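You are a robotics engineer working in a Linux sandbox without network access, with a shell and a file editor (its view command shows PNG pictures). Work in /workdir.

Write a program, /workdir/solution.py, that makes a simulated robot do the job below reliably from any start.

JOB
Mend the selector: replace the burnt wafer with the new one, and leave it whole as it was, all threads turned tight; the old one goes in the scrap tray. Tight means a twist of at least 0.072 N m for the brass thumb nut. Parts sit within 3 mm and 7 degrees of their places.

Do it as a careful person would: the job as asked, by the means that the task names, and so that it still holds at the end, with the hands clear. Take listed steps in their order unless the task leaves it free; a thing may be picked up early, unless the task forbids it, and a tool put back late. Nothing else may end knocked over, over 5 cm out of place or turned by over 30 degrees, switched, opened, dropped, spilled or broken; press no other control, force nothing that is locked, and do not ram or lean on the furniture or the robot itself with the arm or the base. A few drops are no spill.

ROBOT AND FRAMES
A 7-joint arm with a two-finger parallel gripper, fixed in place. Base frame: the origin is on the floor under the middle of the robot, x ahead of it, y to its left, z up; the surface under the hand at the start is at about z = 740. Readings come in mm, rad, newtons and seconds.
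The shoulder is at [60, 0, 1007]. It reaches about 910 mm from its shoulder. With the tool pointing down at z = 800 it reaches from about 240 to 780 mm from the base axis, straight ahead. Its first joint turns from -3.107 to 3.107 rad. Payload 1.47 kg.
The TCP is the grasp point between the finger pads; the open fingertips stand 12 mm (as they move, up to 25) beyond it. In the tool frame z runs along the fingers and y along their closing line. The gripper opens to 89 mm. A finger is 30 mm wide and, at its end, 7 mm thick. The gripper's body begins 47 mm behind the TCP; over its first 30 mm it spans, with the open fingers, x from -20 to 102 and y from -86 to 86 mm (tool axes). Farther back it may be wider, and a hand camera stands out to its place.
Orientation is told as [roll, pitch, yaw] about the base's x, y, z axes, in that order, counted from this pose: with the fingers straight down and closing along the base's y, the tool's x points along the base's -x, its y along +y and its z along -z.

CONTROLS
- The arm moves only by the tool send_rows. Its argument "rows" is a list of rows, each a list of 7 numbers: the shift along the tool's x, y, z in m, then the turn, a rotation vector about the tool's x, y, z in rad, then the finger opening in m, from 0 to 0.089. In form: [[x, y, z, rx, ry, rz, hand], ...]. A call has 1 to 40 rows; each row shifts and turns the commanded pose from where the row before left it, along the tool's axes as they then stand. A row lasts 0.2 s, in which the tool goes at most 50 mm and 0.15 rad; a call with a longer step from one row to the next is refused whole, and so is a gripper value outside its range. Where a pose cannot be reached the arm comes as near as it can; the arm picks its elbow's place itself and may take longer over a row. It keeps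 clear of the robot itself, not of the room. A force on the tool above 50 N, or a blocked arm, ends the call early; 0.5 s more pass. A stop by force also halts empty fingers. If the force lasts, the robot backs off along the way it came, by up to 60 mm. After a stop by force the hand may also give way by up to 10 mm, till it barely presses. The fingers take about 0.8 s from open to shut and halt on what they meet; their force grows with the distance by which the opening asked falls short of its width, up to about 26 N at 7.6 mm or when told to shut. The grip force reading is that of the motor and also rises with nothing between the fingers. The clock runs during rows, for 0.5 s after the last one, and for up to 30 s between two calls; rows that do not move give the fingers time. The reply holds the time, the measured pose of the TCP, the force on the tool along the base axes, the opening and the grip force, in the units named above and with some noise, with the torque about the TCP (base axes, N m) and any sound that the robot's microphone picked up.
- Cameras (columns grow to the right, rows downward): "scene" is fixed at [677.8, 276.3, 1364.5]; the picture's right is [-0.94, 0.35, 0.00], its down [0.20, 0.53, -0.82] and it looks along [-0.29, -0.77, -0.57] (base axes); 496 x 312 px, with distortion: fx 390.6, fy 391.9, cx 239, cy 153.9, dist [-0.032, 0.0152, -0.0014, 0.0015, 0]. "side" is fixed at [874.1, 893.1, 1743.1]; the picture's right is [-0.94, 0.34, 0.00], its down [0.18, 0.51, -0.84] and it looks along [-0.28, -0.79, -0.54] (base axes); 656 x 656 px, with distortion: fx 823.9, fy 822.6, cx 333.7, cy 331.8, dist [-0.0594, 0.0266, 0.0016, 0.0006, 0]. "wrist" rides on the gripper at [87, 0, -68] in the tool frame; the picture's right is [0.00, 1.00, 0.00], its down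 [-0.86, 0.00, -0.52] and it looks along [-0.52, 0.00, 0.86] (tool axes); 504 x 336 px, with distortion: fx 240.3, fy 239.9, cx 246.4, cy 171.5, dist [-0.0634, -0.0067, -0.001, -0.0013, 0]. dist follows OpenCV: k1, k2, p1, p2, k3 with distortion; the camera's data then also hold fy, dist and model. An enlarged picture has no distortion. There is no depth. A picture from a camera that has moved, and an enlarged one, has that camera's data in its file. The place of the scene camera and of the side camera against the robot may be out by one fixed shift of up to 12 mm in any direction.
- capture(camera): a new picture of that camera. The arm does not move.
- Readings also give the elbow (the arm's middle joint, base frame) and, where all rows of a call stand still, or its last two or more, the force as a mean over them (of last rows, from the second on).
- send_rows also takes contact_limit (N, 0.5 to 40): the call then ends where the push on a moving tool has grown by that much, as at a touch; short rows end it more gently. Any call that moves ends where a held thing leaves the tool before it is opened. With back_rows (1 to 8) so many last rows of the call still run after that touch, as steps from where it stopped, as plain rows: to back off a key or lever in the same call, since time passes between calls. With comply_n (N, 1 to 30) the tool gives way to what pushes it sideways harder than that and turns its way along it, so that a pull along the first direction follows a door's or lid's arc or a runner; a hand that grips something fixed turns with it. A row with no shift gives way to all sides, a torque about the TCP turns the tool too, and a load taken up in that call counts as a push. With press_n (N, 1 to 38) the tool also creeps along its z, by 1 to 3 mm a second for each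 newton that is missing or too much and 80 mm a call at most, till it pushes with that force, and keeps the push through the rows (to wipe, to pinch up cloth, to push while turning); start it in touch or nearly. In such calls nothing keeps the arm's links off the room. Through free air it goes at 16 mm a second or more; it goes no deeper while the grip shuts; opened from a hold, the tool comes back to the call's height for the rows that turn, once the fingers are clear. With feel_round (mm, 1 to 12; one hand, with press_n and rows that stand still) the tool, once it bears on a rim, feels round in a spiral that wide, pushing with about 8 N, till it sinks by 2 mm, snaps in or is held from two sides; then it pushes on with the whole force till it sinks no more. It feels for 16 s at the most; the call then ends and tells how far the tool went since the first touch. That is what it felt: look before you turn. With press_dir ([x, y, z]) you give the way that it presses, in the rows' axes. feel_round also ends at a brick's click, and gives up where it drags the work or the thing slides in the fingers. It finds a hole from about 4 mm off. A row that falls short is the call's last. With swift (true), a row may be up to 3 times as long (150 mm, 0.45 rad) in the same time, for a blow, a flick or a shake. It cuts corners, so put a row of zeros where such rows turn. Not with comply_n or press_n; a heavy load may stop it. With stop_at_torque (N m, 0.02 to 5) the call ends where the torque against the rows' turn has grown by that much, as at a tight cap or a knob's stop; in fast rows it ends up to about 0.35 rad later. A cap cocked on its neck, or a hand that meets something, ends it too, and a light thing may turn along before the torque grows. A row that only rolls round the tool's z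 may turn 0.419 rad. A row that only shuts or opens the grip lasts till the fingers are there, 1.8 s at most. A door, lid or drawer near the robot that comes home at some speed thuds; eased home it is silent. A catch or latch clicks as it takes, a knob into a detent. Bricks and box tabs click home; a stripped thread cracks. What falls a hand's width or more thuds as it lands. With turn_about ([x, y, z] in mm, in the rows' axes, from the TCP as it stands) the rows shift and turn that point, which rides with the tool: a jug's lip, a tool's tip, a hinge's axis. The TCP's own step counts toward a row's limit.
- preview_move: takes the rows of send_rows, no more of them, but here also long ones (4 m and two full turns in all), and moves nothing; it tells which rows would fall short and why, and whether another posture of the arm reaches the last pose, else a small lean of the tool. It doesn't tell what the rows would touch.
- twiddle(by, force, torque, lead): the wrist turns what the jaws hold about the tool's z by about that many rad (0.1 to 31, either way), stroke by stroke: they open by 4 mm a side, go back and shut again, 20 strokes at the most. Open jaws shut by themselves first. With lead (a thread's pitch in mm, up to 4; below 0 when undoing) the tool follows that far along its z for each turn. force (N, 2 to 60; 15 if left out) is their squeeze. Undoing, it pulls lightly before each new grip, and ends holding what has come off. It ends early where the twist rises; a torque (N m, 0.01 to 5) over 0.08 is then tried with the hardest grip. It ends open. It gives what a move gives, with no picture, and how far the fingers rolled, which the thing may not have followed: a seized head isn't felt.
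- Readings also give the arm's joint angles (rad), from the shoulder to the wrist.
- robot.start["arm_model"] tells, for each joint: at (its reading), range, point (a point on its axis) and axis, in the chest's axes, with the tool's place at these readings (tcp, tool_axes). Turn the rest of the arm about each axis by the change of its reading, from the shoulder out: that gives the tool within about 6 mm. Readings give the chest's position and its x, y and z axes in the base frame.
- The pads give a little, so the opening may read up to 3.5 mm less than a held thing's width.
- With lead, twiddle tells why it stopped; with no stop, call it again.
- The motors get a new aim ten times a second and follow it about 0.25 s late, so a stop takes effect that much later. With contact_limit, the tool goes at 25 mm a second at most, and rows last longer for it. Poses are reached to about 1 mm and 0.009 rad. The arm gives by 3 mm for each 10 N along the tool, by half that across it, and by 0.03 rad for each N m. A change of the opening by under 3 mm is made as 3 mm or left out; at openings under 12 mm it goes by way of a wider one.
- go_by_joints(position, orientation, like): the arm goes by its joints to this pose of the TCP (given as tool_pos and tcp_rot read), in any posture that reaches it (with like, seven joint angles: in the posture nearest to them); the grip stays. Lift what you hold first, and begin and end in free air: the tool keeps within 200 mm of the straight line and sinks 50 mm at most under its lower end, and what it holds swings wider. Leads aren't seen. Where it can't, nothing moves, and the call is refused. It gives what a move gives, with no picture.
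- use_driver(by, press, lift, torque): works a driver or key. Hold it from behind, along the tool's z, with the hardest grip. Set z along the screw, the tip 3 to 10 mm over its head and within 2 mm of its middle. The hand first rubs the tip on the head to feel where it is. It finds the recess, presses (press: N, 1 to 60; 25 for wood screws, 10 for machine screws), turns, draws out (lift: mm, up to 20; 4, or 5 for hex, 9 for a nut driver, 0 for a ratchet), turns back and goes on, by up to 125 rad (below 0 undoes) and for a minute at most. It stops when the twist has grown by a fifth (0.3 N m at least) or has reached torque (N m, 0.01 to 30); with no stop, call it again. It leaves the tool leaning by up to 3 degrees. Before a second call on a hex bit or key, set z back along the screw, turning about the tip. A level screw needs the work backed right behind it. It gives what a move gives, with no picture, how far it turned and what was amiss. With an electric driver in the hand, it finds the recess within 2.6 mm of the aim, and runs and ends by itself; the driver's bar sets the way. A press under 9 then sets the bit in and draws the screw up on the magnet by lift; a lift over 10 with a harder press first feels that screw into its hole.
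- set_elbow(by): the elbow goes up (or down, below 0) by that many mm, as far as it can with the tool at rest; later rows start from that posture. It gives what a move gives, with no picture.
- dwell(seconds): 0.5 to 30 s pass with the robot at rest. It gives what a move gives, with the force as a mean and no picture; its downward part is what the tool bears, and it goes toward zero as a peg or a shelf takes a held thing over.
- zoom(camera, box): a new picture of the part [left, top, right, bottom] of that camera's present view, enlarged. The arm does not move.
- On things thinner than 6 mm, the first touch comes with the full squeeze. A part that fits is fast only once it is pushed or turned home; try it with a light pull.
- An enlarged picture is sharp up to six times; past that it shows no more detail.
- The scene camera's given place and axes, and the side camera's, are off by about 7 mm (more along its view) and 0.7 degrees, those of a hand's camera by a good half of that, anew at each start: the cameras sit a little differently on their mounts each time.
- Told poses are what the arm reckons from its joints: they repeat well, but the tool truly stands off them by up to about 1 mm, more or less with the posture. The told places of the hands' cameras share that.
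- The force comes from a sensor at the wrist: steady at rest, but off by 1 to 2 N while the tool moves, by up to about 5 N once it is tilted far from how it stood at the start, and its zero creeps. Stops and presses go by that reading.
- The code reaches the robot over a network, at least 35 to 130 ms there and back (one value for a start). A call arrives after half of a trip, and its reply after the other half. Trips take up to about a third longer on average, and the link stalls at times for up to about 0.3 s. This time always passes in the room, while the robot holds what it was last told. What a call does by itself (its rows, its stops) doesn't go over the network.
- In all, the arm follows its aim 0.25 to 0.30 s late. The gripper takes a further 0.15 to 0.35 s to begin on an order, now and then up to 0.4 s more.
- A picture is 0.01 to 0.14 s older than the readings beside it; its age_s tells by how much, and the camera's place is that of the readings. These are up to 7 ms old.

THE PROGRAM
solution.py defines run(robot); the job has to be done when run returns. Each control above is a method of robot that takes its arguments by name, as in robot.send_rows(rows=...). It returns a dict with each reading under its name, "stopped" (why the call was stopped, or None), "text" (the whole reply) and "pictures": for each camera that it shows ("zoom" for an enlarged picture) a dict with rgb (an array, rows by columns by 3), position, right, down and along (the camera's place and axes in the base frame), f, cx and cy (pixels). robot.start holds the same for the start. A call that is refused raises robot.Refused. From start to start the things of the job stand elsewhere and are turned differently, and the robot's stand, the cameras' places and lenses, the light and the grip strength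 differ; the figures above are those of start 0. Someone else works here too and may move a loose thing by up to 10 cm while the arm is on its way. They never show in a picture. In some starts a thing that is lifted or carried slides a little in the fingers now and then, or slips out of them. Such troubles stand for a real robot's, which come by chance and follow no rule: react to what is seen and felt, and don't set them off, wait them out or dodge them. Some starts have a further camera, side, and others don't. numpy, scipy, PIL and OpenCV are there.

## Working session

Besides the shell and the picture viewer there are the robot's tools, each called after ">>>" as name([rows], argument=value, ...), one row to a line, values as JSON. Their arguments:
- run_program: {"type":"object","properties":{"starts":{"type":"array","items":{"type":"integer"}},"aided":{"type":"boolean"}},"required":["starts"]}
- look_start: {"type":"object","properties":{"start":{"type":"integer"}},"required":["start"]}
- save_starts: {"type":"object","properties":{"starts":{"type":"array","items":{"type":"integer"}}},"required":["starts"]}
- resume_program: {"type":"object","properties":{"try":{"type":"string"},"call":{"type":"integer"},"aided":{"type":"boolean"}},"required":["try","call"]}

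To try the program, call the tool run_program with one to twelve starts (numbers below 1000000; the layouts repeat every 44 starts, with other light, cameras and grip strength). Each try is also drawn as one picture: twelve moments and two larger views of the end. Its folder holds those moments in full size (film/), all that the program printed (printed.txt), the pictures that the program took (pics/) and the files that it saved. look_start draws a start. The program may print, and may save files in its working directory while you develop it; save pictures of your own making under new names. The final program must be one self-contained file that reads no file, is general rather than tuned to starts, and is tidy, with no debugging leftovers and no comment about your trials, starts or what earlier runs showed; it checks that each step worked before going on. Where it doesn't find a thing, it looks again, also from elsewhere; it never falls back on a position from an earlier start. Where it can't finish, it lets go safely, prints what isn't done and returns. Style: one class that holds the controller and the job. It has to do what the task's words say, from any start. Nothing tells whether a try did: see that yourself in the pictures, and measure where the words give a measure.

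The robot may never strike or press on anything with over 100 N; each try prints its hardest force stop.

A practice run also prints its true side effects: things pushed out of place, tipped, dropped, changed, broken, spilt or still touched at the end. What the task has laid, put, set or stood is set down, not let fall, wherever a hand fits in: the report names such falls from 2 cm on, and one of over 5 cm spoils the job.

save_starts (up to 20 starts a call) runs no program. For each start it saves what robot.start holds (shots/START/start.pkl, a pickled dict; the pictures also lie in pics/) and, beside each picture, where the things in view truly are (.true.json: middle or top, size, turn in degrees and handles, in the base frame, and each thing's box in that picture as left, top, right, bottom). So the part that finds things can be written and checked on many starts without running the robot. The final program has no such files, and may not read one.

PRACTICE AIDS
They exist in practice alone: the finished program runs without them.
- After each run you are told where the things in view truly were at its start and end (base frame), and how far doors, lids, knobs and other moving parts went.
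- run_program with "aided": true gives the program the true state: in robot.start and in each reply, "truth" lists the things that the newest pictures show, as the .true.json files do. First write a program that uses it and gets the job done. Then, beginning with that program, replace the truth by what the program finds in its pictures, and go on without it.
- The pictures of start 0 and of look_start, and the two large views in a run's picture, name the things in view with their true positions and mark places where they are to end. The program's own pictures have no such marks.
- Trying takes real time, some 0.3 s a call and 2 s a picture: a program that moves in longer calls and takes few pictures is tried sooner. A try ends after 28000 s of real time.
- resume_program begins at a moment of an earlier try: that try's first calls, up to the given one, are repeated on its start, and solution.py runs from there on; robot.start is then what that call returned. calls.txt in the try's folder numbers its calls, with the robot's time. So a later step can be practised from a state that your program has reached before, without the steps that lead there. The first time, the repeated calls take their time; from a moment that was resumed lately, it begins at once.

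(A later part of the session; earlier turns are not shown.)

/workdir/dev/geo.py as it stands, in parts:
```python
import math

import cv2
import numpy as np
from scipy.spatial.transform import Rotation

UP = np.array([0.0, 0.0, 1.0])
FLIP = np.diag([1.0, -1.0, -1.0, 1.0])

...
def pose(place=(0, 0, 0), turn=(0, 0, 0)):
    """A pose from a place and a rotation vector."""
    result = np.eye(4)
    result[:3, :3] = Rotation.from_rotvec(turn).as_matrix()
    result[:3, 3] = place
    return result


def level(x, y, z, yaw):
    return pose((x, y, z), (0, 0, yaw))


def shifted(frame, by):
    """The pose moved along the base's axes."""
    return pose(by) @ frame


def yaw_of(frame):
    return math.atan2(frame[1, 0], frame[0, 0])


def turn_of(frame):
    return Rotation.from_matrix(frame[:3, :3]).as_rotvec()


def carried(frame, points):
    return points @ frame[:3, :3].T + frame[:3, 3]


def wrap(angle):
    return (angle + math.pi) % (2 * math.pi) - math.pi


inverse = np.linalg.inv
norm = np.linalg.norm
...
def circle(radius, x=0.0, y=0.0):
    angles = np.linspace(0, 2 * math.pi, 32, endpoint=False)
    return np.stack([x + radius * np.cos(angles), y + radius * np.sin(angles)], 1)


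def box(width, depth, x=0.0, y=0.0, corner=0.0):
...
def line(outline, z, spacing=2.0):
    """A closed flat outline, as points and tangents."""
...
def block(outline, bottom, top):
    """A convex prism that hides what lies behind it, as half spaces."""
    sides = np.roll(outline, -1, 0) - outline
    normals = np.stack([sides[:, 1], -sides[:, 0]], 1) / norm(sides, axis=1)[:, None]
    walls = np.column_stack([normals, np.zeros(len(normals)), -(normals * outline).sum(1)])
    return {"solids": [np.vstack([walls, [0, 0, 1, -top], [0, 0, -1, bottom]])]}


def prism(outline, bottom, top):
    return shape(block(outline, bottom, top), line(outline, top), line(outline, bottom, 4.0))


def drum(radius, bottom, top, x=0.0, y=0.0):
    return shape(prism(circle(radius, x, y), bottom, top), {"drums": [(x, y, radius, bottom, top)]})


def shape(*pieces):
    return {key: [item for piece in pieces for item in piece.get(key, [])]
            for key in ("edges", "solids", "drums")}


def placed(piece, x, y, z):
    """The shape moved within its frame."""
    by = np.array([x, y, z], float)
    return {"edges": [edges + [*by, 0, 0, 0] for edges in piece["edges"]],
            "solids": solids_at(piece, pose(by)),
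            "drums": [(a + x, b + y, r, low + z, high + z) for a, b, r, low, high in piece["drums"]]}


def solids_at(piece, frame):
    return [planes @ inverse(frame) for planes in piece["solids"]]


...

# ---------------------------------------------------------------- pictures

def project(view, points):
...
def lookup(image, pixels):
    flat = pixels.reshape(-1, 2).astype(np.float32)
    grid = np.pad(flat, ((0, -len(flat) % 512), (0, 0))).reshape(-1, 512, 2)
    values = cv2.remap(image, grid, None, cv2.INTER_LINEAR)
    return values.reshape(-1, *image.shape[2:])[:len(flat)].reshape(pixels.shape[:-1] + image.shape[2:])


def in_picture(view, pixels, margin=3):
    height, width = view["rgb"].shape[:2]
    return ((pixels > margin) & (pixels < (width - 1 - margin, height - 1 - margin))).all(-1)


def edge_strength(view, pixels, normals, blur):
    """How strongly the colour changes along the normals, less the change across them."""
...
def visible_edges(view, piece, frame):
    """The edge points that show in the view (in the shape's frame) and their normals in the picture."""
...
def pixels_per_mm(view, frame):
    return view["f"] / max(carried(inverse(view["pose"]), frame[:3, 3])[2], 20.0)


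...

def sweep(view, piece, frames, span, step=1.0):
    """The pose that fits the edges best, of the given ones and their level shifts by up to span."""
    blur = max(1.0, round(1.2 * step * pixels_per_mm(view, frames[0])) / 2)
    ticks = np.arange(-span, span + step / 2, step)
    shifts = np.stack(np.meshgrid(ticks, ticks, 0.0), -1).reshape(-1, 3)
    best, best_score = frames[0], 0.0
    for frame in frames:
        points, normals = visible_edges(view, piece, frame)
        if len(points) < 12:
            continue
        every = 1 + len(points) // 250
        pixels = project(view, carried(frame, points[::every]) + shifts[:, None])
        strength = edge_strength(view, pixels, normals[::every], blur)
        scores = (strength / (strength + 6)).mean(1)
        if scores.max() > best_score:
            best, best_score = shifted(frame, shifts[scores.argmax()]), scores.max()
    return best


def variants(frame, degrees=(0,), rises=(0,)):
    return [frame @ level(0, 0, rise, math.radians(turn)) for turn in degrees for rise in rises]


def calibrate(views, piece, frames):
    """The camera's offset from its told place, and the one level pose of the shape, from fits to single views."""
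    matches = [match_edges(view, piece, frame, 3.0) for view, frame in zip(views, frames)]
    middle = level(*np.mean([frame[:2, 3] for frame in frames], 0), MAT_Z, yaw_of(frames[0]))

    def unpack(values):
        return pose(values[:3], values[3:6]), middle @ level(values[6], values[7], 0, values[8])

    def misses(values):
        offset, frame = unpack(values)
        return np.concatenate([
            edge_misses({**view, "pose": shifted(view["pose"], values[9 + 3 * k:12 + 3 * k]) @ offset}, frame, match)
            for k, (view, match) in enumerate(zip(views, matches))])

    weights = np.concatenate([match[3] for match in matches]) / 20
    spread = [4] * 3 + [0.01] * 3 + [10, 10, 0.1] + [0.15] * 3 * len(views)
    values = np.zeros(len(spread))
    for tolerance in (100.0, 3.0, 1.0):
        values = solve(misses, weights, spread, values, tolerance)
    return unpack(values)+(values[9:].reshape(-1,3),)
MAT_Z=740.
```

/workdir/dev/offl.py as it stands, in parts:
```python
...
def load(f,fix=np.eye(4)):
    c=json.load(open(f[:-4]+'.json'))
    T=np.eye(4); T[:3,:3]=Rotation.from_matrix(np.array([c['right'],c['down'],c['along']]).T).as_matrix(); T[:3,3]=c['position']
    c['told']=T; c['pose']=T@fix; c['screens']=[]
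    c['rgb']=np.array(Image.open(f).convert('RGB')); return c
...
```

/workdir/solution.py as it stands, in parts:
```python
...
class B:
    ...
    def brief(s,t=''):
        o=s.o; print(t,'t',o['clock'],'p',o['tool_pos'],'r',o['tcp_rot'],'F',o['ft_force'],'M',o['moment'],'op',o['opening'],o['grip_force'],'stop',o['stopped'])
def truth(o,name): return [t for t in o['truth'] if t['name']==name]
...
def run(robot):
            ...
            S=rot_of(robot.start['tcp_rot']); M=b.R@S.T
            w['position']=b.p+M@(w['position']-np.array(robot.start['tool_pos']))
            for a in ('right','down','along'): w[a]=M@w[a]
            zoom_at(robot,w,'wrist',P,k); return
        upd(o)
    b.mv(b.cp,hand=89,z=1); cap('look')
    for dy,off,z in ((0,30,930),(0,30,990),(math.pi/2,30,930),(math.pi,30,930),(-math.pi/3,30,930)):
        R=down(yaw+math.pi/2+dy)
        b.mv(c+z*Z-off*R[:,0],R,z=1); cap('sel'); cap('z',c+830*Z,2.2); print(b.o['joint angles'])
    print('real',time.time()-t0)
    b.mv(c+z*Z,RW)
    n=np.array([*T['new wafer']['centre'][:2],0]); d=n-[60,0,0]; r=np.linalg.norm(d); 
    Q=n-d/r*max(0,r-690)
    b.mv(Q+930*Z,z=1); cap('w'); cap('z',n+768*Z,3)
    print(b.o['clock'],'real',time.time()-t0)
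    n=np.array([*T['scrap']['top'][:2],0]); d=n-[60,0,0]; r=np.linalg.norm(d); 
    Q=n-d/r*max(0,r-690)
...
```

View /workdir/m1.png

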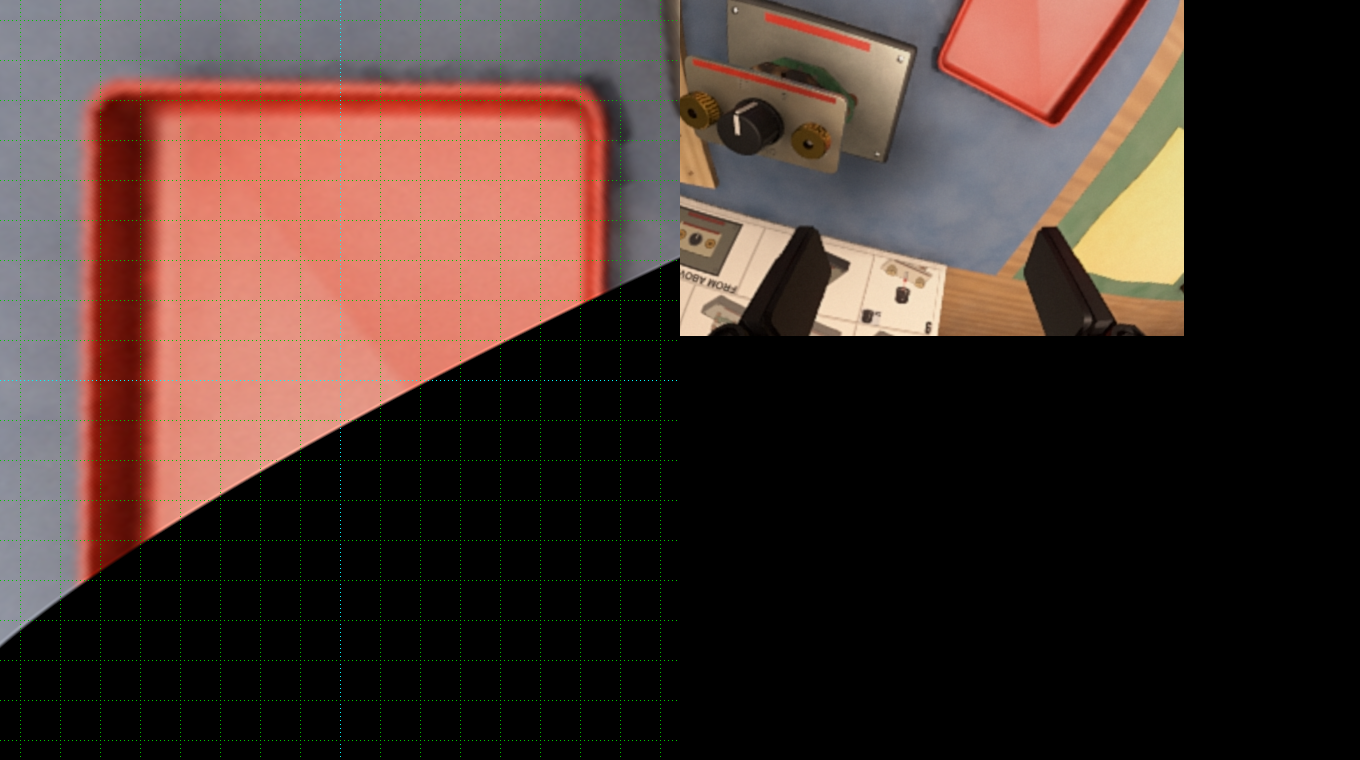

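```bash
cd /workdir && (cat dev/geo.py; cat <<'EOF'
def run(robot):
    az=-0.8; out=np.array([math.cos(az),math.sin(az),0])
    o=robot.go_by_joints(position=list(map(float,np.array([60,0,950])+520*out)),orientation=[0,0,az+math.pi/2],like=[az,0,0,1.7,0,1.4,1.57])
    T=np.eye(4); T[:3,:3]=Rotation.from_euler('xyz',o['tcp_rot']).as_matrix()@np.diag([-1,1,-1]); T[:3,3]=o['tool_pos']
    for z,lean in ((765,0),(850,0),(915,0),(990,0),(785,10),(785,20),(900,20)):
        lo,hi=650,850
        for i in range(7):
            r=(lo+hi)/2
            G=pose(np.array([60,0,z])+r*out,np.cross(out,UP)*math.radians(lean))@level(0,0,0,az-math.pi/2)@FLIP
            D=inverse(T)@G
            t=robot.preview_move(rows=[[*map(float,D[:3,3]/1000),*map(float,turn_of(D)),0.08]])['text']
            if i==0 and z==765: print(t)
            if 'short' in t and 'no row' not in t.lower() and 'none' not in t.lower(): hi=r; last=t
            else: lo=r; ok=t
        w=G[:3,3]-247*G[:3,2]; print(z,lean,lo,hi,norm(w-[60,0,1007]).round(1))
    print(ok)
    for j in robot.start['arm_model']['joints']: print(j)
EOF
) > solution.py
```

```text
(no output)
```

>>> run_program(starts=[0], aided=true)

```text
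start 0: the program crashed; ended at 4 s after 50 calls; force stops 0; side effects: none; picture: runs/013_start0/film.png
truly, at the start (base frame, mm): switch spacer middle [500.0, -455.0, 783.0], turned -135.0 degrees; switch spacer middle [500.0, -455.0, 807.0], turned -135.0 degrees; switch spacer middle [500.0, -455.0, 831.0], turned -135.0 degrees; green wafer middle [477.0, -477.0, 795.0], turned -135.0 degrees; new wafer middle [269.0, -551.0, 765.0], turned -136.0 degrees; scale plate middle [477.0, -477.0, 842.0], turned -135.0 degrees; brass thumb nut middle [500.0, -455.0, 852.0], turned -135.0 degrees; brass thumb nut middle [455.0, -500.0, 852.0], turned -135.0 degrees; selector knob middle [477.0, -477.0, 858.0], turned -135.0 degrees; burnt wafer middle [477.0, -477.0, 819.0], turned -135.0 degrees; scrap top [684.0, -359.0, 744.0], turned -155.0 degrees; parking board middle [339.0, -622.0, 751.0], turned -136.0 degrees
truly, at the end (base frame, mm): switch spacer middle [500.0, -455.0, 783.0], turned -135.0 degrees; switch spacer middle [500.0, -455.0, 807.0], turned -135.0 degrees; switch spacer middle [500.0, -455.0, 831.0], turned -135.0 degrees; green wafer middle [477.0, -477.0, 795.0], turned -135.0 degrees; new wafer middle [269.0, -551.0, 765.0], turned -136.0 degrees; scale plate middle [477.0, -477.0, 842.0], turned -135.0 degrees; brass thumb nut middle [500.0, -455.0, 852.0], turned -135.0 degrees; brass thumb nut middle [455.0, -500.0, 852.0], turned -135.0 degrees; selector knob middle [477.0, -477.0, 858.0], turned -135.0 degrees; burnt wafer middle [477.0, -477.0, 819.0], turned -135.0 degrees; scrap top [684.0, -359.0, 744.0], turned -155.0 degrees; selector base middle [477.0, -477.0, 800.0], turned -135.0 degrees; parking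 board middle [339.0, -622.0, 751.0], turned -136.0 degrees; scrap tray middle [684.0, -359.0, 752.0], turned -155.0 degrees
would fall short: row 1 (row 1: the arm is stretched; short by 33.0 mm and 0.0 rad; no clear posture reaches the last pose from here; it does with the tool turned by [-0.384, -0.367, 0.0] rad about the base axes)
765 0 728.125 729.6875 729.7
850 0 721.875 723.4375 729.0
915 0 710.9375 712.5 727.6
990 0 687.5 689.0625 726.4
785 10 770.3125 771.875 727.7
785 20 807.8125 809.375 723.4
900 20 800.0 801.5625 727.9
every row is in reach
Traceback (most recent call last):
  File "solution.py", line 307, in run
    for j in robot.start['arm_model']['joints']: print(j)
             ~~~~~~~~~~~~~~~~~~~~~~~~^^^^^^^^^^
KeyError: 'joints'
```

```bash
cd /workdir/dev && python3 - <<'EOF'
s=open('geo.py').read()
s=s.replace("import math\n\nimport cv2","import math\nfrom collections import namedtuple\n\nimport cv2")
s=s.replace("UP = np.array([0.0, 0.0, 1.0])\n","MAT_Z = 740.0\nUP = np.array([0.0, 0.0, 1.0])\n")
s=s.replace("    return unpack(values)+(values[9:].reshape(-1,3),)\nMAT_Z=740.\n","    return unpack(values)\n")
i=s.index('def sweep('); j=s.index('def variants')
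s=s[:i]+'''def sweep(view, piece, frames, span, step=1.0, count=1):
    """The poses that fit the edges best, of the given ones and their level shifts by up to span."""
    blur = max(1.0, round(1.2 * step * pixels_per_mm(view, frames[0])) / 2)
    ticks = np.arange(-span, span + step / 2, step)
    shifts = np.stack(np.meshgrid(ticks, ticks, 0.0), -1).reshape(-1, 3)
    scores = np.zeros((len(frames), len(shifts)))
    for k, frame in enumerate(frames):
        points, normals = visible_edges(view, piece, frame)
        if len(points) >= 12:
            every = 1 + len(points) // (250 if len(shifts) < 2000 else 90)
            pixels = project(view, carried(frame, points[::every]) + shifts[:, None])
            strength = edge_strength(view, pixels, normals[::every], blur)
            scores[k] = (strength / (strength + 6)).mean(1)
    found = []
    for _ in range(count):
        k, j = np.unravel_index(scores.argmax(), scores.shape)
        found.append(shifted(frames[k], shifts[j]))
        scores[:, norm(shifts - shifts[j], axis=1) < 15] = 0
    return found


'''+s[j:]
s+='''

def camera_pose(picture):
    result = pose(picture["position"])
    axes = np.column_stack([picture["right"], picture["down"], picture["along"]])
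    result[:3, :3] = Rotation.from_matrix(axes).as_matrix()
    return result


def along_ray(view, frame, rises):
    """The pose moved up or down along the line of sight."""
    ray = view["pose"][:3, 3] - frame[:3, 3]
    return [shifted(frame, ray * rise / ray[2]) for rise in rises]


def colours_at(view, points):
    pixels = project(view, points)
    colours = lookup(cv2.GaussianBlur(view["rgb"].astype(np.float32), (0, 0), 1.0), pixels)
    return colours, in_picture(view, pixels)


def chroma(colours):
    return (colours + 5) / (colours + 5).sum(-1, keepdims=True)
'''
open('geo.py','w').write(s)
EOF
cat > parts.py <<'EOF'


# ---------------------------------------------------------------- the things of the job
# Frames lie in the middle of the underside: x along the length, y away from the red stripe, z up.

def holes(z):
    return shape(line(circle(3.1, 32), z), line(circle(3.1, -32), z), line(circle(3.5), z))


def post(radius, top, x):
    return shape(block(circle(radius, x), 34, top), line(circle(radius - 0.7, x)[::2], top))


def finger(side, opening):
    """The solids of one finger in the tool's frame."""
    return shape(block(box(31, 9, 0, side * (opening / 2 + 4.5)), -50, tip_length(opening) + 0.5),
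                 block(box(33, 24, 0, side * (opening / 2 + 12)), -50, tip_length(opening) - 17))


def tip_length(opening):
    """How far the fingertips stand beyond the TCP."""
    return math.sqrt(55 ** 2 - (opening / 2 - 9) ** 2) - 29.8


# width: across the grip; gap: the opening to come in with; tips: fingertip height over the underside.
Part = namedtuple("Part", "name shape height width gap tips")
Seat = namedtuple("Seat", "part x z")

WAFER_SHAPE = shape(prism(np.array([(40, -8), (40, 8), (14.5, 25), (-14.5, 25),
                                    (-40, 8), (-40, -8), (-14.5, -25), (14.5, -25)]), 0, 6), holes(6))
NEW_WAFER = Part("new wafer", WAFER_SHAPE, 6, 50, 66, -3)
BURNT_WAFER = Part("burnt wafer", WAFER_SHAPE, 6, 50, 66, -3)
PLATE = Part("scale plate", shape(prism(box(92, 52, corner=5), 0, 5), holes(5),
                                  line(box(80.5, 3.25, 0, -23.2), 5.1)), 5, 52, 68, 0.4)
SPACER = Part("spacer", shape(drum(6, 0, 18), line(circle(3.1), 18)), 18, 12, 26, 5)
NUT = Part("thumb nut", shape(drum(9.1, 5, 14), block(circle(6.5), 0, 5), line(circle(2.8), 14)), 14, 18.5, 27, 4.5)
KNOB = Part("knob", shape(drum(13.5, 0, 2), block(circle(11.7), 2, 19), {"drums": [(0, 0, 11.8, 4, 18)]},
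                          line(circle(11.25), 20.3), line(box(2.3, 10.4, 0, -6), 20.3, 1.0)), 20, 23.7, 40, 5)
TRAY = Part("scrap tray", shape(line(box(130, 150, corner=8), 25, 4.0)), 25, 130, 0, 0)

STUD_TOP, SHAFT_TOP = 115.0, 121.0
BASE_SHAPE = shape(block(box(146, 106), 0, 33.5), line(box(141.3, 101.2), 33.8, 3.0),
                   line(box(80.5, 6, 0, -45.2), 34),
                   *[line(circle(2.75, x, y)[::3], 34.4) for x in (-64.3, 64.3) for y in (-44.3, 44.3)],
                   post(2.5, STUD_TOP, 32), post(2.5, STUD_TOP, -32), post(3, SHAFT_TOP, 0),
                   block(circle(6, 32), 34, 76), block(circle(6, -32), 34, 76),
                   {"solids": placed(WAFER_SHAPE, 0, 0, 52)["solids"]})
UPPER_STACK = [Seat(SPACER, -32, 82), Seat(SPACER, 32, 82), Seat(PLATE, 0, 100),
               Seat(NUT, -32, 105), Seat(NUT, 32, 105), Seat(KNOB, 0, 108)]
OLD_STACK = [Seat(BURNT_WAFER, 0, 76)] + UPPER_STACK
NEW_STACK = [Seat(NEW_WAFER, 0, 76)] + UPPER_STACK

# ---------------------------------------------------------------- the arm

SHOULDER = np.array([60.0, 0.0, 1007.0])
WRIST_LENGTH = 247.0   # from the wrist's middle to the TCP
WRIST_REACH = 718.0    # from the shoulder to the wrist's middle
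CLEAR_Z = 910.0        # the TCP's height at which a held part passes over the selector
ROLL_LIMIT = 2.6       # of the last joint
PITCH = 0.8            # of the studs' thread


def bearing(place):
    return math.atan2(place[1] - SHOULDER[1], place[0] - SHOULDER[0])


def overreach(tool):
    return norm(tool[:3, 3] - WRIST_LENGTH * tool[:3, 2] - SHOULDER) - WRIST_REACH


def within_reach(tool):
    """The tool's pose, drawn towards the robot as far as it must be."""
    while overreach(tool) > 0:
        angle = bearing(tool[:3, 3])
        tool = shifted(tool, (-2 * math.cos(angle), -2 * math.sin(angle), 0))
    return tool


def roll_of(tool):
    """About where the last joint stands at this pose."""
    return wrap(bearing(tool[:3, 3]) - math.atan2(tool[0, 1], -tool[1, 1]))


def at_height(frame, z):
    return shifted(frame, UP * (z - frame[2, 3]))


def raised(frame, by):
    return shifted(frame, UP * by)


class Unfinished(Exception):
    """A step that could not be done."""


class Slipped(Exception):
    """The held part has left the fingers."""
EOF
cat > main.py <<'EOF'


class SelectorRepair:
    def __init__(self, robot):
        self.robot = robot
        self.read(robot.start)
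        self.aim = self.tool
        self.hand = self.opening
        wrist = robot.start["pictures"]["wrist"]
        self.lens = {key: wrist[key] for key in ("f", "fy", "cx", "cy", "dist")}
        self.picture_size = np.array(wrist["rgb"].shape[1::-1])
        self.mount = inverse(self.tool) @ camera_pose(wrist)
        self.camera_offset = np.eye(4)
        self.selector = None
        self.stack = list(OLD_STACK)
        self.lying = []        # (part, pose) of the loose things, as last seen
        self.held = None
        self.in_hand = None    # the held part's pose in the tool's frame

    # ------------------------------------------------------------ moving

    def read(self, reply):
        self.tool = pose(reply["tool_pos"])
        self.tool[:3, :3] = Rotation.from_euler("xyz", reply["tcp_rot"]).as_matrix() @ np.diag([-1, 1, -1])
        self.force = np.array(reply["ft_force"])
        self.moment = np.array(reply["moment"])
        self.opening = reply["opening"]
        self.stopped = reply["stopped"]

    def send(self, poses, rest=0, **options):
        """Goes through the poses, a row for each. True if nothing stopped the tool."""
        poses = [self.aim] + poses + [(poses or [self.aim])[-1]] * rest
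        steps = [inverse(a) @ b for a, b in zip(poses, poses[1:])]
        rows = [[*np.round(step[:3, 3] / 1000, 7).tolist(), *np.round(turn_of(step), 7).tolist(), self.hand / 1000]
                for step in steps]
        for first in range(0, len(rows), 40):
            self.read(self.robot.send_rows(rows=rows[first:first + 40], **options))
            if self.stopped:
                break
        self.aim = poses[-1]
        if self.stopped:
            way = self.aim[:3, 3] - poses[0][:3, 3]
            self.aim = shifted(self.aim, way * ((self.tool - self.aim)[:3, 3] @ way) / max(way @ way, 1e-6))
        miss = inverse(self.aim) @ self.tool
        astray = norm(miss[:3, 3]) > 2 + 0.4 * norm(self.force) or norm(turn_of(miss)) > 0.04
        if astray:
            self.aim = self.tool
        if self.held and self.opening < self.held.width - 4:
            self.held = None
            raise Slipped
        return not (self.stopped or astray)

    @staticmethod
    def stretch(start, end, step):
        """Poses along the straight way from start to end."""
        shift, turn = (end - start)[:3, 3], turn_of(inverse(start) @ end)
        count = max(1, math.ceil(norm(shift) / step - 0.01), math.ceil(norm(turn) / 0.14))
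        return [shifted(start, shift * k / count) @ pose(turn=turn * k / count) for k in range(1, count + 1)]

    def move(self, *legs, **options):
        """Goes straight through legs of (pose, mm a row)."""
        poses = [self.aim]
        for end, step in legs:
            poses += self.stretch(poses[-1], end, step)
        return self.send(poses[1:], **options)

    def travel(self, target, hand=None):
        """Goes up, over the selector and down to the target, never through the last joint's stop."""
        if hand:
            self.hand = hand
        height = max(CLEAR_Z, min(self.aim[2, 3], target[2, 3]))
        start = within_reach(at_height(self.aim, max(height, self.aim[2, 3])))
        end = within_reach(at_height(target, max(height, target[2, 3])))
        swing = wrap(bearing(end[:3, 3]) - bearing(start[:3, 3])) - (roll_of(end) - roll_of(start))
        half = shifted(start @ pose(turn=start[2, :3] * swing / 2), (end - start)[:3, 3] / 2)
        ways = [start, half, end, target] if abs(swing) > 2 else [start, end, target]
        ways = [way for way, last in zip(ways, [self.aim] + ways) if not np.allclose(way, last, atol=1e-3)]
        if not self.move(*[(way, 45) for way in ways], rest=1):
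            raise Unfinished(f"the arm did not get to its place ({self.stopped or 'out of reach'})")

    def grip(self, opening):
        self.hand = opening
        self.send([self.aim])

    def roll(self, angle, rate=0.41, **options):
        """Turns the tool about its own axis; above 0 is the way that tightens."""
        count = math.ceil(abs(angle) / rate)
        return self.send([self.aim @ level(0, 0, 0, angle * k / count) for k in range(1, count + 1)], **options)

    def close_on(self, part):
        """Shuts the fingers. True if they hold something as wide as the part."""
        self.grip(0)
        if not part.width - 3.5 < self.opening < part.width + 1.5:
            self.grip(part.gap)
            return False
        self.held = part
        return True

    def let_go(self):
        part, self.held = self.held, None
        self.grip(part.gap)

    # ------------------------------------------------------------ seeing

    def look(self, point=None, span=None):
        """A picture from the hand's camera; with a point, enlarged to about span mm round it."""
        if point is None:
            picture = self.robot.capture(camera="wrist")["pictures"]["wrist"]
        else:
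            camera = self.tool @ self.mount @ self.camera_offset
            middle = project({**self.lens, "pose": camera}, point)
            size = span * self.lens["f"] / norm(point - camera[:3, 3]) / self.picture_size[1]
            half = self.picture_size * np.clip(size, 1 / 6, 0.8) / 2
            middle = np.clip(middle, half, self.picture_size - half)
            corners = np.round([*(middle - half), *(middle + half)]).astype(int).tolist()
            picture = self.robot.zoom(camera="wrist", box=corners)["pictures"]["zoom"]
        told = camera_pose(picture)
        tool = told @ inverse(self.mount)
        screens = [solid for side in (1, -1) for solid in solids_at(finger(side, self.opening), tool)]
        if self.held:
            screens += solids_at(self.held.shape, tool @ self.in_hand)
        return {**picture, "pose": told @ self.camera_offset, "told": told, "screens": screens}

    def selector_shape(self):
        return shape(BASE_SHAPE, *[placed(seat.part.shape, seat.x, 0, seat.z) for seat in self.stack])

    def seat_pose(self, seat):
        return self.selector @ pose((seat.x, 0, seat.z))

    def over(self, frame, z, back=0.0):
        """The tool's pose at height z over a frame, moved back from the camera's side."""
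        return at_height(frame @ pose((-back, 0, 0)) @ FLIP, z)

    def first_bearing(self):
        """The direction in which the fixed camera shows the most of the blue mat."""
        picture = self.robot.start["pictures"]["scene"]
        angles = np.radians(np.arange(-170, 171, 5))
        radii = np.arange(380, 700, 20)
        points = np.stack([SHOULDER[0] + np.outer(np.cos(angles), radii), np.outer(np.sin(angles), radii),
                           np.full((len(angles), len(radii)), MAT_Z)], -1)
        colours, seen = colours_at({**picture, "pose": camera_pose(picture)}, points)
        blue = chroma(colours) @ (-1, 0, 1)
        votes = (seen & (blue > np.percentile(blue[seen], 60))).sum(1)
        return angles[np.convolve(votes, np.hanning(13), "same").argmax()]

    def fit_selector(self, guess):
        """One enlarged view of the selector, and its pose in it, however the camera is set."""
        piece = self.selector_shape()
        view = self.look(guess[:3, 3] + 95 * UP, 135)
        frame = sweep(view, piece, variants(guess, (-4, -2, 0, 2, 4), range(-12, 13, 4)), 21, 1.5)[0]
        frame = sweep(view, piece, variants(frame, (-1, 0, 1), (-2, 0, 2)), 3)[0]
        frame, share = refine([view], piece, frame, (5, 5, 5, 0.01, 0.01, 0.05))
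        return view, frame, share

    def find_selector(self):
        first = self.first_bearing()
        for turn in (0, -0.5, 0.5, -1.0, 1.0, -1.5, 1.5):
            angle = float(np.clip(first + turn, -2.9, 2.9))
            outward = np.array([math.cos(angle), math.sin(angle), 0])
            place = SHOULDER + 520 * outward + 43 * UP
            try:
                self.read(self.robot.go_by_joints(position=place.tolist(), like=[angle, 0.2, 0, 1.5, 0, 1.4, 1.57],
                                                  orientation=[0.0, 0.0, wrap(angle + math.pi / 2)]))
            except self.robot.Refused:
                continue
            self.aim = level(*self.tool[:3, 3], yaw_of(self.tool)) @ pose(turn=turn_of(
                inverse(level(0, 0, 0, yaw_of(self.tool))) @ self.tool))
            self.travel(level(*place, angle - math.pi / 2) @ FLIP, 89)
            view = self.look()
            middle = level(*(place + 90 * outward)[:2], MAT_Z, angle - math.pi / 2)
            for degrees in (range(-32, 33, 4), range(36, 325, 6)):
                for guess in sweep(view, self.selector_shape(), variants(middle, degrees), 200, 4.0, 2):
                    _, frame, share = self.fit_selector(guess)
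                    if share > 0.5:
                        self.selector = at_height(frame, MAT_Z)
                        return
        raise Unfinished("the selector was not found")

    def calibrate_camera(self):
        """Looks at the selector from several sides, to learn its pose and the camera's true place on the hand."""
        views, frames, mounts = [], [], []
        facing = bearing(self.selector[:3, 3])
        for roll, z, back in ((1.57, 950, 30), (-1.57, 915, 25), (0, 915, 30), (1.57, 895, 0)):
            spot = level(*self.selector[:3, 3], facing - roll)
            self.travel(within_reach(self.over(spot, z, back)), 89)
            view, frame, share = self.fit_selector(self.selector)
            mounts.append(inverse(self.tool) @ view["told"])
            if share > 0.55:
                views.append(view)
                frames.append(frame)
        if len(views) < 3:
            return False
        self.mount = mounts[0] @ pose(np.mean([(inverse(mounts[0]) @ mount)[:3, 3] for mount in mounts], 0),
                                      np.mean([turn_of(inverse(mounts[0]) @ mount) for mount in mounts], 0))
        offset, selector = calibrate(views, self.selector_shape(), frames)
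        views = [{**view, "pose": view["pose"] @ offset} for view in views]
        if refine(views, self.selector_shape(), selector, (1, 1, 0, 0, 0, 0.01), 0.5)[1] < 0.45:
            return False
        self.camera_offset, self.selector = self.camera_offset @ offset, selector
        return True

    def check_selector(self):
        """Looks that the selector stands where it stood, and returns the view."""
        piece = self.selector_shape()
        self.travel(self.over(self.selector, CLEAR_Z, 10))
        view = self.look(self.selector[:3, 3] + 70 * UP, 150)
        frame, share = refine([view], piece, self.selector, (3, 3, 0, 0, 0, 0.03))
        return view

    def look_closely(self, part, frame):
        """The pose of a loose part that lies about at frame, or None."""
        self.travel(within_reach(raised(frame @ self.grip_of(part), 60)), part.gap)
        view = self.look(frame[:3, 3] + part.height / 2 * UP, 2 * part.width + 20)
        turns = (0,) if part in (NUT, SPACER) else (-8, -4, 0, 4, 8)
        frame = sweep(view, part.shape, variants(frame, turns), 8, 0.5)[0]
        frame, share = refine([view], part.shape, frame, (3, 3, 0, 0, 0, 0.1 * (len(turns) > 1)), 1.0)
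        return frame if share > 0.5 else None

    def search(self, part, middle, z):
        spot = level(*middle[:2], z, yaw_of(self.selector))
        self.travel(within_reach(self.over(spot, 960, 30)), None if self.held else 89)
        view = self.look()
        for guess in sweep(view, part.shape, variants(spot, range(-90, 90, 6)), 130, 3.0, 3):
            near = self.look(guess[:3, 3] + part.height * UP, 1.5 * part.width + 40)
            frame = sweep(near, part.shape, variants(guess, (-4, -2, 0, 2, 4)), 6)[0]
            frame, share = refine([near], part.shape, frame, (3, 3, 0, 0, 0, 0.1))
            if share > 0.5:
                return frame
        raise Unfinished(f"the {part.name} was not found")

    def measure_held(self):
        """Sees how the part sits in the fingers."""
        part, self.held = self.held, None
        guess = self.tool @ self.in_hand
        view = self.look(guess[:3, 3] + part.height / 2 * UP, part.width + 25)
        self.held = part
        tool = view["told"] @ inverse(self.mount)
        guess = tool @ self.in_hand
        frame = sweep(view, part.shape, [guess], 3, 0.5)[0]
        turn = 0.0 if part in (NUT, SPACER) else 0.05
        refine([view], part.shape, frame, (3, 3, 3, 0.02, 0.2, turn), 1.0)
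        frame, share = refine([view], part.shape, frame, (3, 3, 0.02, 0, 0, turn), 1.0)
        self.in_hand = inverse(tool) @ frame

    # ------------------------------------------------------------ handling

    @staticmethod
    def grip_of(part):
        """The tool's pose in the frame of a part that it grips."""
        return pose((0, 0, part.tips + tip_length(part.width))) @ FLIP

    def reach_for(self, part, tool):
        self.travel(raised(tool, part.height - part.tips + 8), part.gap)
        return self.move((tool, 3), rest=1, contact_limit=6) or self.tool[2, 3] < tool[2, 3] + 1.5

    def take(self, part, frame):
        if not (self.reach_for(part, frame @ self.grip_of(part)) and self.close_on(part)):
            return False
        self.in_hand = inverse(self.grip_of(part)) @ pose((0, 0, frame[2, 3] + self.grip_of(part)[2, 3] - self.tool[2, 3]))
        return True

    def put_down(self, frame):
        """Sets the held part down at frame, lets go and rises."""
        part = self.held
        tool = raised(frame @ inverse(self.in_hand), max(0, -part.tips))
        self.travel(raised(tool, 12))
        self.move((raised(tool, 3), 3), (raised(tool, -3), 1), contact_limit=2.5)
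        self.let_go()
        self.move((raised(self.aim, part.height + 8), 10))
        self.lying.append((part, frame))

    def parking_place(self, part):
        spots = {KNOB: [(60, -135)], NUT: [(0, -135), (-60, -135)], PLATE: [(0, -205)], SPACER: [(85, -205), (-85, -205)]}
        x, y = [v for k, v in ((KNOB, spots[KNOB]),)][0][0] if False else (0, 0)
        return x, y

    def unscrew(self, seat):
        """Turns a nut till a light pull lifts it off; ends holding it."""
        frame = self.seat_pose(seat)
        frame = level(*frame[:3, 3], bearing(frame[:3, 3]) - ROLL_LIMIT)
        if not self.take(NUT, frame):
            raise Unfinished("a thumb nut could not be gripped")
        for _ in range(14):
            start = self.aim
            self.roll(-2 * ROLL_LIMIT)
            rise = PITCH * ROLL_LIMIT / math.pi
            self.move((raised(self.aim, rise), 3), rest=2)
            before = self.force[2]
            self.move((raised(self.aim, 2.5), 3), rest=3)
            if self.force[2] > min(before, 0) - 2.5 and self.force[2] > -4:
                return
            self.move((raised(self.aim, -2.5), 3))
            self.let_go()
            self.roll(2 * ROLL_LIMIT)
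            self.move((raised(start, rise), 3))
            if not self.close_on(NUT):
                break
        raise Unfinished("a thumb nut did not come off")

    def remove(self, seat):
        part = seat.part
        self.check_selector()
        if part is NUT:
            self.unscrew(seat)
        elif not self.take(part, self.seat_pose(seat)):
            raise Unfinished(f"the {part.name} could not be gripped")
        clear = self.aim[2, 3] + SHAFT_TOP - seat.z + 4
        if not self.move((at_height(self.aim, clear), 4), contact_limit=25 if part is KNOB else 8):
            raise Unfinished(f"the {part.name} did not come off")
        self.stack.remove(seat)
        self.measure_held()
        if part is BURNT_WAFER:
            self.put_down(raised(self.tray, 4))
        else:
            spots = [(-85, -205), (85, -205), (0, -205), (-60, -135), (0, -135), (60, -135)]
            self.put_down(self.selector @ pose((*spots[len(self.stack) - 1], 0)))

    def lower_onto(self, seat):
        """Threads the held part on its post. Returns how far over its seat it came to rest."""
        goal = self.seat_pose(seat)
        entry = (STUD_TOP if seat.x else SHAFT_TOP) - seat.z
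        self.travel(raised(goal @ inverse(self.in_hand), entry + 12))
        self.measure_held()
        tool = goal @ inverse(self.in_hand)
        for gap in (7, 4, 2):
            self.move((raised(tool, entry + gap), 3), rest=1)
            if gap > 2:
                wanted = raised(goal @ inverse(self.in_hand), entry + gap)
                tool = shifted(tool, 0.7 * (wanted - self.tool)[:3, 3] * (1, 1, 0))
        inside = STUD_TOP - seat.z - 3
        self.move((raised(tool, inside), 1), (raised(tool, min(inside, 3)), 3), (raised(tool, -2), 1), contact_limit=4)
        return self.tool[2, 3] - tool[2, 3]

    def screw_on(self, seat):
        pass

    def install(self, seat):
        part = seat.part
        index = next(k for k, (other, _) in enumerate(self.lying) if other is part)
        frame = self.look_closely(part, self.lying.pop(index)[1])
        if frame is None or not self.take(part, frame):
            raise Unfinished(f"the {part.name} could not be picked up")
        self.move((raised(self.aim, 12), 4))
        gap = self.lower_onto(seat)
        if gap > 1.5:
            raise Unfinished(f"the {part.name} did not go on {gap}")
        self.let_go()
        self.stack.append(seat)
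        self.check_selector()

    def prepare(self):
        self.find_selector()
        if not self.calibrate_camera():
            raise Unfinished("the camera could not be calibrated")
        self.tray = self.search(TRAY, carried(self.selector, np.array([-200, -20, 0])), MAT_Z)
        self.lying.append((NEW_WAFER, self.search(NEW_WAFER, carried(self.selector, np.array([215, -85, 0])), 762)))

    def steps(self):
        return ([(self.prepare, ())] + [(self.remove, (seat,)) for seat in reversed(OLD_STACK)]
                + [(self.install, (seat,)) for seat in NEW_STACK])

    def run(self, first=0):
        try:
            for step, arguments in self.steps()[first:]:
                step(*arguments)
        except Unfinished as problem:
            print("Not done:", problem)


def run(robot):
    SelectorRepair(robot).run()
EOF
python3 - <<'EOF'
import re
s=open('/workdir/dev/main.py').read()
i=s.index('    def parking_place'); j=s.index('    def unscrew')
s=s[:i]+s[j:]
s=s.replace('''            self.aim = level(*self.tool[:3, 3], yaw_of(self.tool)) @ pose(turn=turn_of(
                inverse(level(0, 0, 0, yaw_of(self.tool))) @ self.tool))
''','''            self.aim = self.tool
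''')
open('/workdir/dev/main.py','w').write(s)
p=open('/workdir/dev/parts.py').read()
p=p.replace('''Part = namedtuple("Part", "name shape height width gap tips")
Seat = namedtuple("Seat", "part x z")
''','''Part = namedtuple("Part", "name shape height width gap tips")
Seat = namedtuple("Seat", "part x z")
''')
open('/workdir/dev/parts.py','w').write(p)
EOF
cat > hooks.py <<'EOF'


# ======================= development harness =======================
import pickle, sys, os, time, traceback
np.set_printoptions(suppress=True, precision=2, linewidth=200)
LOG = open('log.txt', 'w')
DEV = dict(n=0, job=None, k=0)
def log(*a): print(*a, file=LOG, flush=True)
def rel(T):
    j = DEV['job']
    if j is not None and j.selector is not None: T = inverse(j.selector) @ T
    return T
def ps(T, tool=False):
    T = rel(T); R = T @ FLIP if tool else T
    e = np.degrees(Rotation.from_matrix(R[:3, :3]).as_euler('xyz'))
    return '(%.2f %.2f %.2f | %.1f %.1f %.1f)' % (*T[:3, 3], *e)
def where():
    f = sys._getframe(2); names = []
    while f:
        if 'self' in f.f_locals and isinstance(f.f_locals['self'], SelectorRepair) and f.f_code.co_name not in ('send', 'run', 'wrapped'): names.append(f.f_code.co_name)
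        f = f.f_back
    return '<'.join(names[:3])
class Spy:
    def __init__(s, r): s._r = r; s.start = r.start; s.Refused = r.Refused
    def __getattr__(s, name):
        def call(**kw):
            try: o = getattr(s._r, name)(**kw)
            except s._r.Refused as e:
                log('REFUSED', name, e); raise
            DEV['n'] += 1
            if 'tool_pos' in o:
                T = pose(o['tool_pos']); T[:3, :3] = Rotation.from_euler('xyz', o['tcp_rot']).as_matrix() @ np.diag([-1, 1, -1])
                j = DEV['job']; F = np.array(o['ft_force']); M = np.array(o['moment'])
                if j.selector is not None: F = j.selector[:3, :3].T @ F; M = j.selector[:3, :3].T @ M
                log(DEV['n'], 't%.0f' % o['clock'], where(), ps(T, True), 'F%.1f,%.1f,%.1f' % tuple(F), 'Mz%.3f' % M[2], 'o%.1f/%.0f' % (o['opening'], o['grip_force']), 'j7 %.2f' % o['joint angles'][6], o['stopped'] or '', o.get('sound', '') or '')
                extra = [l for l in o['text'].split('\n') if not any(l.startswith(k) for k in ('clock', 'tool_pos', 'tcp_rot', 'ft_force', 'moment', 'opening', 'grip_force', 'joint', 'elbow', 'chest'))]
                if extra: log('      TEXT', ' | '.join(extra)[:400])
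            return o
        return call
PARTS = {p.name: p for p in (NEW_WAFER, BURNT_WAFER, PLATE, SPACER, NUT, KNOB, TRAY)}
_refine = refine
def refine(views, piece, frame, spread, reach=1.5):
    out, q = _refine(views, piece, frame, spread, reach)
    name = next((n for n, p in PARTS.items() if p.shape is piece), 'selector'); v = views[-1]; j = DEV['job']
    hand = inverse(v['told'] @ inverse(j.mount)) @ out
    e = np.degrees(Rotation.from_matrix((FLIP @ hand)[:3, :3]).as_euler('xyz'))
    log('   ', DEV['n'], 'FIT', where(), name, ps(out), 'q%.2f' % q, 'hand', hand[:3, 3], e)
    im = v['rgb'].copy(); P, _ = visible_edges(v, piece, out)
    for u in project(v, carried(out, P)): cv2.circle(im, (int(u[0] * 8), int(u[1] * 8)), 5, (0, 255, 0), -1, cv2.LINE_AA, 3)
    DEV['k'] += 1; cv2.imwrite('ov_%03d_%d.jpg' % (DEV['n'], DEV['k']), im[..., ::-1])
    return out, q
_look = SelectorRepair.look
def look(self, *a, **k):
    v = _look(self, *a, **k)
    pickle.dump({**{x: y for x, y in v.items() if x != 'rgb'}, 'selector': self.selector, 'tool': v['told'] @ inverse(self.mount), 'lying': [(p.name, f) for p, f in self.lying], 'stack': len(self.stack), 'held': self.held and self.held.name, 'in_hand': self.in_hand, 'where': where()}, open('view_%03d.pkl' % DEV['n'], 'wb'))
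    return v
SelectorRepair.look = look
class Pk(pickle.Pickler):
    def persistent_id(s, o): return o.name if isinstance(o, Part) else None
class Un(pickle.Unpickler):
    def persistent_load(s, n): return PARTS[n]
def run(robot):
    spy = Spy(robot)
    if RESUME:
        st = Un(open('/workdir/runs/%s/state_%03d.pkl' % RESUME, 'rb')).load()
        job = SelectorRepair.__new__(SelectorRepair); job.__dict__.update(st['job']); job.robot = spy; job.read(robot.start); DEV['n'] = RESUME[1]; first = st['step']
    else:
        job = SelectorRepair(spy); first = 0
    DEV['job'] = job
    steps = job.steps()
    def wrap_step(k, fn):
        def wrapped(*a):
            if k < first: return
            if k >= STOP: return
            Pk(open('state_%03d.pkl' % DEV['n'], 'wb')).dump(dict(step=k, job={x: y for x, y in job.__dict__.items() if x not in ('robot', 'steps')}))
            log('== STEP', k, fn.__name__, [(s.part.name, s.x) for s in a], 'at call', DEV['n'], 'cpu %.0f' % time.process_time())
            try: return fn(*a)
            except Exception as e:
                log('!! ', repr(e)); raise
        return wrapped
    job.steps = lambda: [(wrap_step(k, st[0]),) + tuple(st[1:]) for k, st in enumerate(steps)]
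    job.run()
    Pk(open('state_%03d.pkl' % DEV['n'], 'wb')).dump(dict(step=STOP, job={x: y for x, y in job.__dict__.items() if x not in ('robot', 'steps')}))
    log('== END', DEV['n'], 'offset', job.camera_offset[:3, 3], np.degrees(turn_of(job.camera_offset)), 'selector', job.selector[:3, 3] if job.selector is not None else None)
EOF
cat > build.sh <<'EOF'
#!/bin/bash
# build.sh final | dev [STOP] [RUN CALL]
cd /workdir/dev
if [ "$1" = final ]; then cat geo.py parts.py main.py > ../solution.py
else
  R=None; [ -n "$3" ] && R="('$3', $4)"
  (cat geo.py parts.py main.py; echo; echo "STOP = ${2:-99}; RESUME = $R"; cat hooks.py; [ -f extra.py ] && cat extra.py) > ../solution.py
fi
python3 -m py_compile ../solution.py && echo built
EOF
chmod +x build.sh; grep -n "Part = \|Seat = " parts.py
```

```text
26:Part = namedtuple("Part", "name shape height width gap tips")
27:Seat = namedtuple("Seat", "part x z")
```

```bash
cd /workdir/dev && python3 - <<'EOF'
s=open('hooks.py').read()
s=s.replace("            DEV['n'] += 1\n","            DEV['n'] += 1\n            if o.get('truth'): DEV['truth'] = o['truth']\n")
s=s.replace("'where': where()}","'where': where(), 'truth': DEV.get('truth')}")
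open('hooks.py','w').write(s)
EOF
./build.sh dev 12
```

```text
built
```

>>> run_program(starts=[0,5], aided=true)

```text
start 0: the program crashed; ended at 0 s after 0 calls; force stops 0; side effects: none; picture: runs/014_start0/film.png
truly, at the start (base frame, mm): switch spacer middle [500.0, -455.0, 783.0], turned -135.0 degrees; switch spacer middle [500.0, -455.0, 807.0], turned -135.0 degrees; switch spacer middle [500.0, -455.0, 831.0], turned -135.0 degrees; green wafer middle [477.0, -477.0, 795.0], turned -135.0 degrees; new wafer middle [269.0, -551.0, 765.0], turned -136.0 degrees; scale plate middle [477.0, -477.0, 842.0], turned -135.0 degrees; brass thumb nut middle [500.0, -455.0, 852.0], turned -135.0 degrees; brass thumb nut middle [455.0, -500.0, 852.0], turned -135.0 degrees; selector knob middle [477.0, -477.0, 858.0], turned -135.0 degrees; burnt wafer middle [477.0, -477.0, 819.0], turned -135.0 degrees; scrap top [684.0, -359.0, 744.0], turned -155.0 degrees; parking board middle [339.0, -622.0, 751.0], turned -136.0 degrees
truly, at the end (base frame, mm): switch spacer middle [500.0, -455.0, 783.0], turned -135.0 degrees; switch spacer middle [500.0, -455.0, 807.0], turned -135.0 degrees; switch spacer middle [500.0, -455.0, 831.0], turned -135.0 degrees; green wafer middle [477.0, -477.0, 795.0], turned -135.0 degrees; new wafer middle [269.0, -551.0, 765.0], turned -136.0 degrees; scale plate middle [477.0, -477.0, 842.0], turned -135.0 degrees; brass thumb nut middle [500.0, -455.0, 852.0], turned -135.0 degrees; brass thumb nut middle [455.0, -500.0, 852.0], turned -135.0 degrees; selector knob middle [477.0, -477.0, 858.0], turned -135.0 degrees; burnt wafer middle [477.0, -477.0, 819.0], turned -135.0 degrees; scrap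 top [684.0, -359.0, 744.0], turned -155.0 degrees; parking board middle [339.0, -622.0, 751.0], turned -136.0 degrees
Traceback (most recent call last):
  File "solution.py", line 863, in run
    job.run()
    ~~~~~~~^^
  File "solution.py", line 772, in run
    step(*arguments)
    ~~~~^^^^^^^^^^^^
  File "solution.py", line 856, in wrapped
    Pk(open('state_%03d.pkl' % DEV['n'], 'wb')).dump(dict(step=k, job={x: y for x, y in job.__dict__.items() if x not in ('robot', 'steps')}))
    ~~~~~~~~~~~~~~~~~~~~~~~~~~~~~~~~~~~~~~~~~~~~~~~~^^^^^^^^^^^^^^^^^^^^^^^^^^^^^^^^^^^^^^^^^^^^^^^^^^^^^^^^^^^^^^^^^^^^^^^^^^^^^^^^^^^^^^^^^^
_pickle.PicklingError: Can't pickle <class '<run_path>.Seat'>: import of module '<run_path>' failed

start 5: the program crashed; ended at 0 s after 0 calls; force stops 0; side effects: none; picture: runs/014_start5/film.png
truly, at the start (base frame, mm): switch spacer middle [500.0, -525.0, 783.0], turned -135.0 degrees; switch spacer middle [500.0, -525.0, 807.0], turned -135.0 degrees; switch spacer middle [500.0, -525.0, 831.0], turned -135.0 degrees; green wafer middle [477.0, -548.0, 795.0], turned -135.0 degrees; new wafer middle [291.0, -642.0, 765.0], turned -141.0 degrees; scale plate middle [477.0, -548.0, 842.0], turned -135.0 degrees; brass thumb nut middle [500.0, -525.0, 852.0], turned -135.0 degrees; brass thumb nut middle [455.0, -571.0, 852.0], turned -135.0 degrees; selector knob middle [477.0, -548.0, 858.0], turned -135.0 degrees; burnt wafer middle [477.0, -548.0, 819.0], turned -135.0 degrees; scrap top [668.0, -435.0, 744.0], turned -164.0 degrees; selector base middle [477.0, -548.0, 800.0], turned -135.0 degrees; scrap tray middle [668.0, -435.0, 752.0], turned -164.0 degrees
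truly, at the end (base frame, mm): switch spacer middle [500.0, -525.0, 783.0], turned -135.0 degrees; switch spacer middle [500.0, -525.0, 807.0], turned -135.0 degrees; switch spacer middle [500.0, -525.0, 831.0], turned -135.0 degrees; green wafer middle [477.0, -548.0, 795.0], turned -135.0 degrees; new wafer middle [291.0, -642.0, 765.0], turned -141.0 degrees; scale plate middle [477.0, -548.0, 842.0], turned -135.0 degrees; brass thumb nut middle [500.0, -525.0, 852.0], turned -135.0 degrees; brass thumb nut middle [455.0, -571.0, 852.0], turned -135.0 degrees; selector knob middle [477.0, -548.0, 858.0], turned -135.0 degrees; burnt wafer middle [477.0, -548.0, 819.0], turned -135.0 degrees; scrap top [668.0, -435.0, 744.0], turned -164.0 degrees; selector base middle [477.0, -548.0, 800.0], turned -135.0 degrees; scrap tray middle [668.0, -435.0, 752.0], turned -164.0 degrees
Traceback (most recent call last):
  File "solution.py", line 863, in run
    job.run()
    ~~~~~~~^^
  File "solution.py", line 772, in run
    step(*arguments)
    ~~~~^^^^^^^^^^^^
  File "solution.py", line 856, in wrapped
    Pk(open('state_%03d.pkl' % DEV['n'], 'wb')).dump(dict(step=k, job={x: y for x, y in job.__dict__.items() if x not in ('robot', 'steps')}))
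    ~~~~~~~~~~~~~~~~~~~~~~~~~~~~~~~~~~~~~~~~~~~~~~~~^^^^^^^^^^^^^^^^^^^^^^^^^^^^^^^^^^^^^^^^^^^^^^^^^^^^^^^^^^^^^^^^^^^^^^^^^^^^^^^^^^^^^^^^^^
_pickle.PicklingError: Can't pickle <class '<run_path>.Seat'>: import of module '<run_path>' failed
```

```bash
cd /workdir/dev && python3 - <<'EOF'
s=open('hooks.py').read()
s=s.replace("return o.name if isinstance(o, Part) else None","return o.name if isinstance(o, Part) else (o.part.name, o.x, o.z) if isinstance(o, Seat) else None")
s=s.replace("return PARTS[n]","return PARTS[n] if isinstance(n, str) else Seat(PARTS[n[0]], n[1], n[2])")
open('hooks.py','w').write(s)
EOF
./build.sh dev 12
```

```text
built
```

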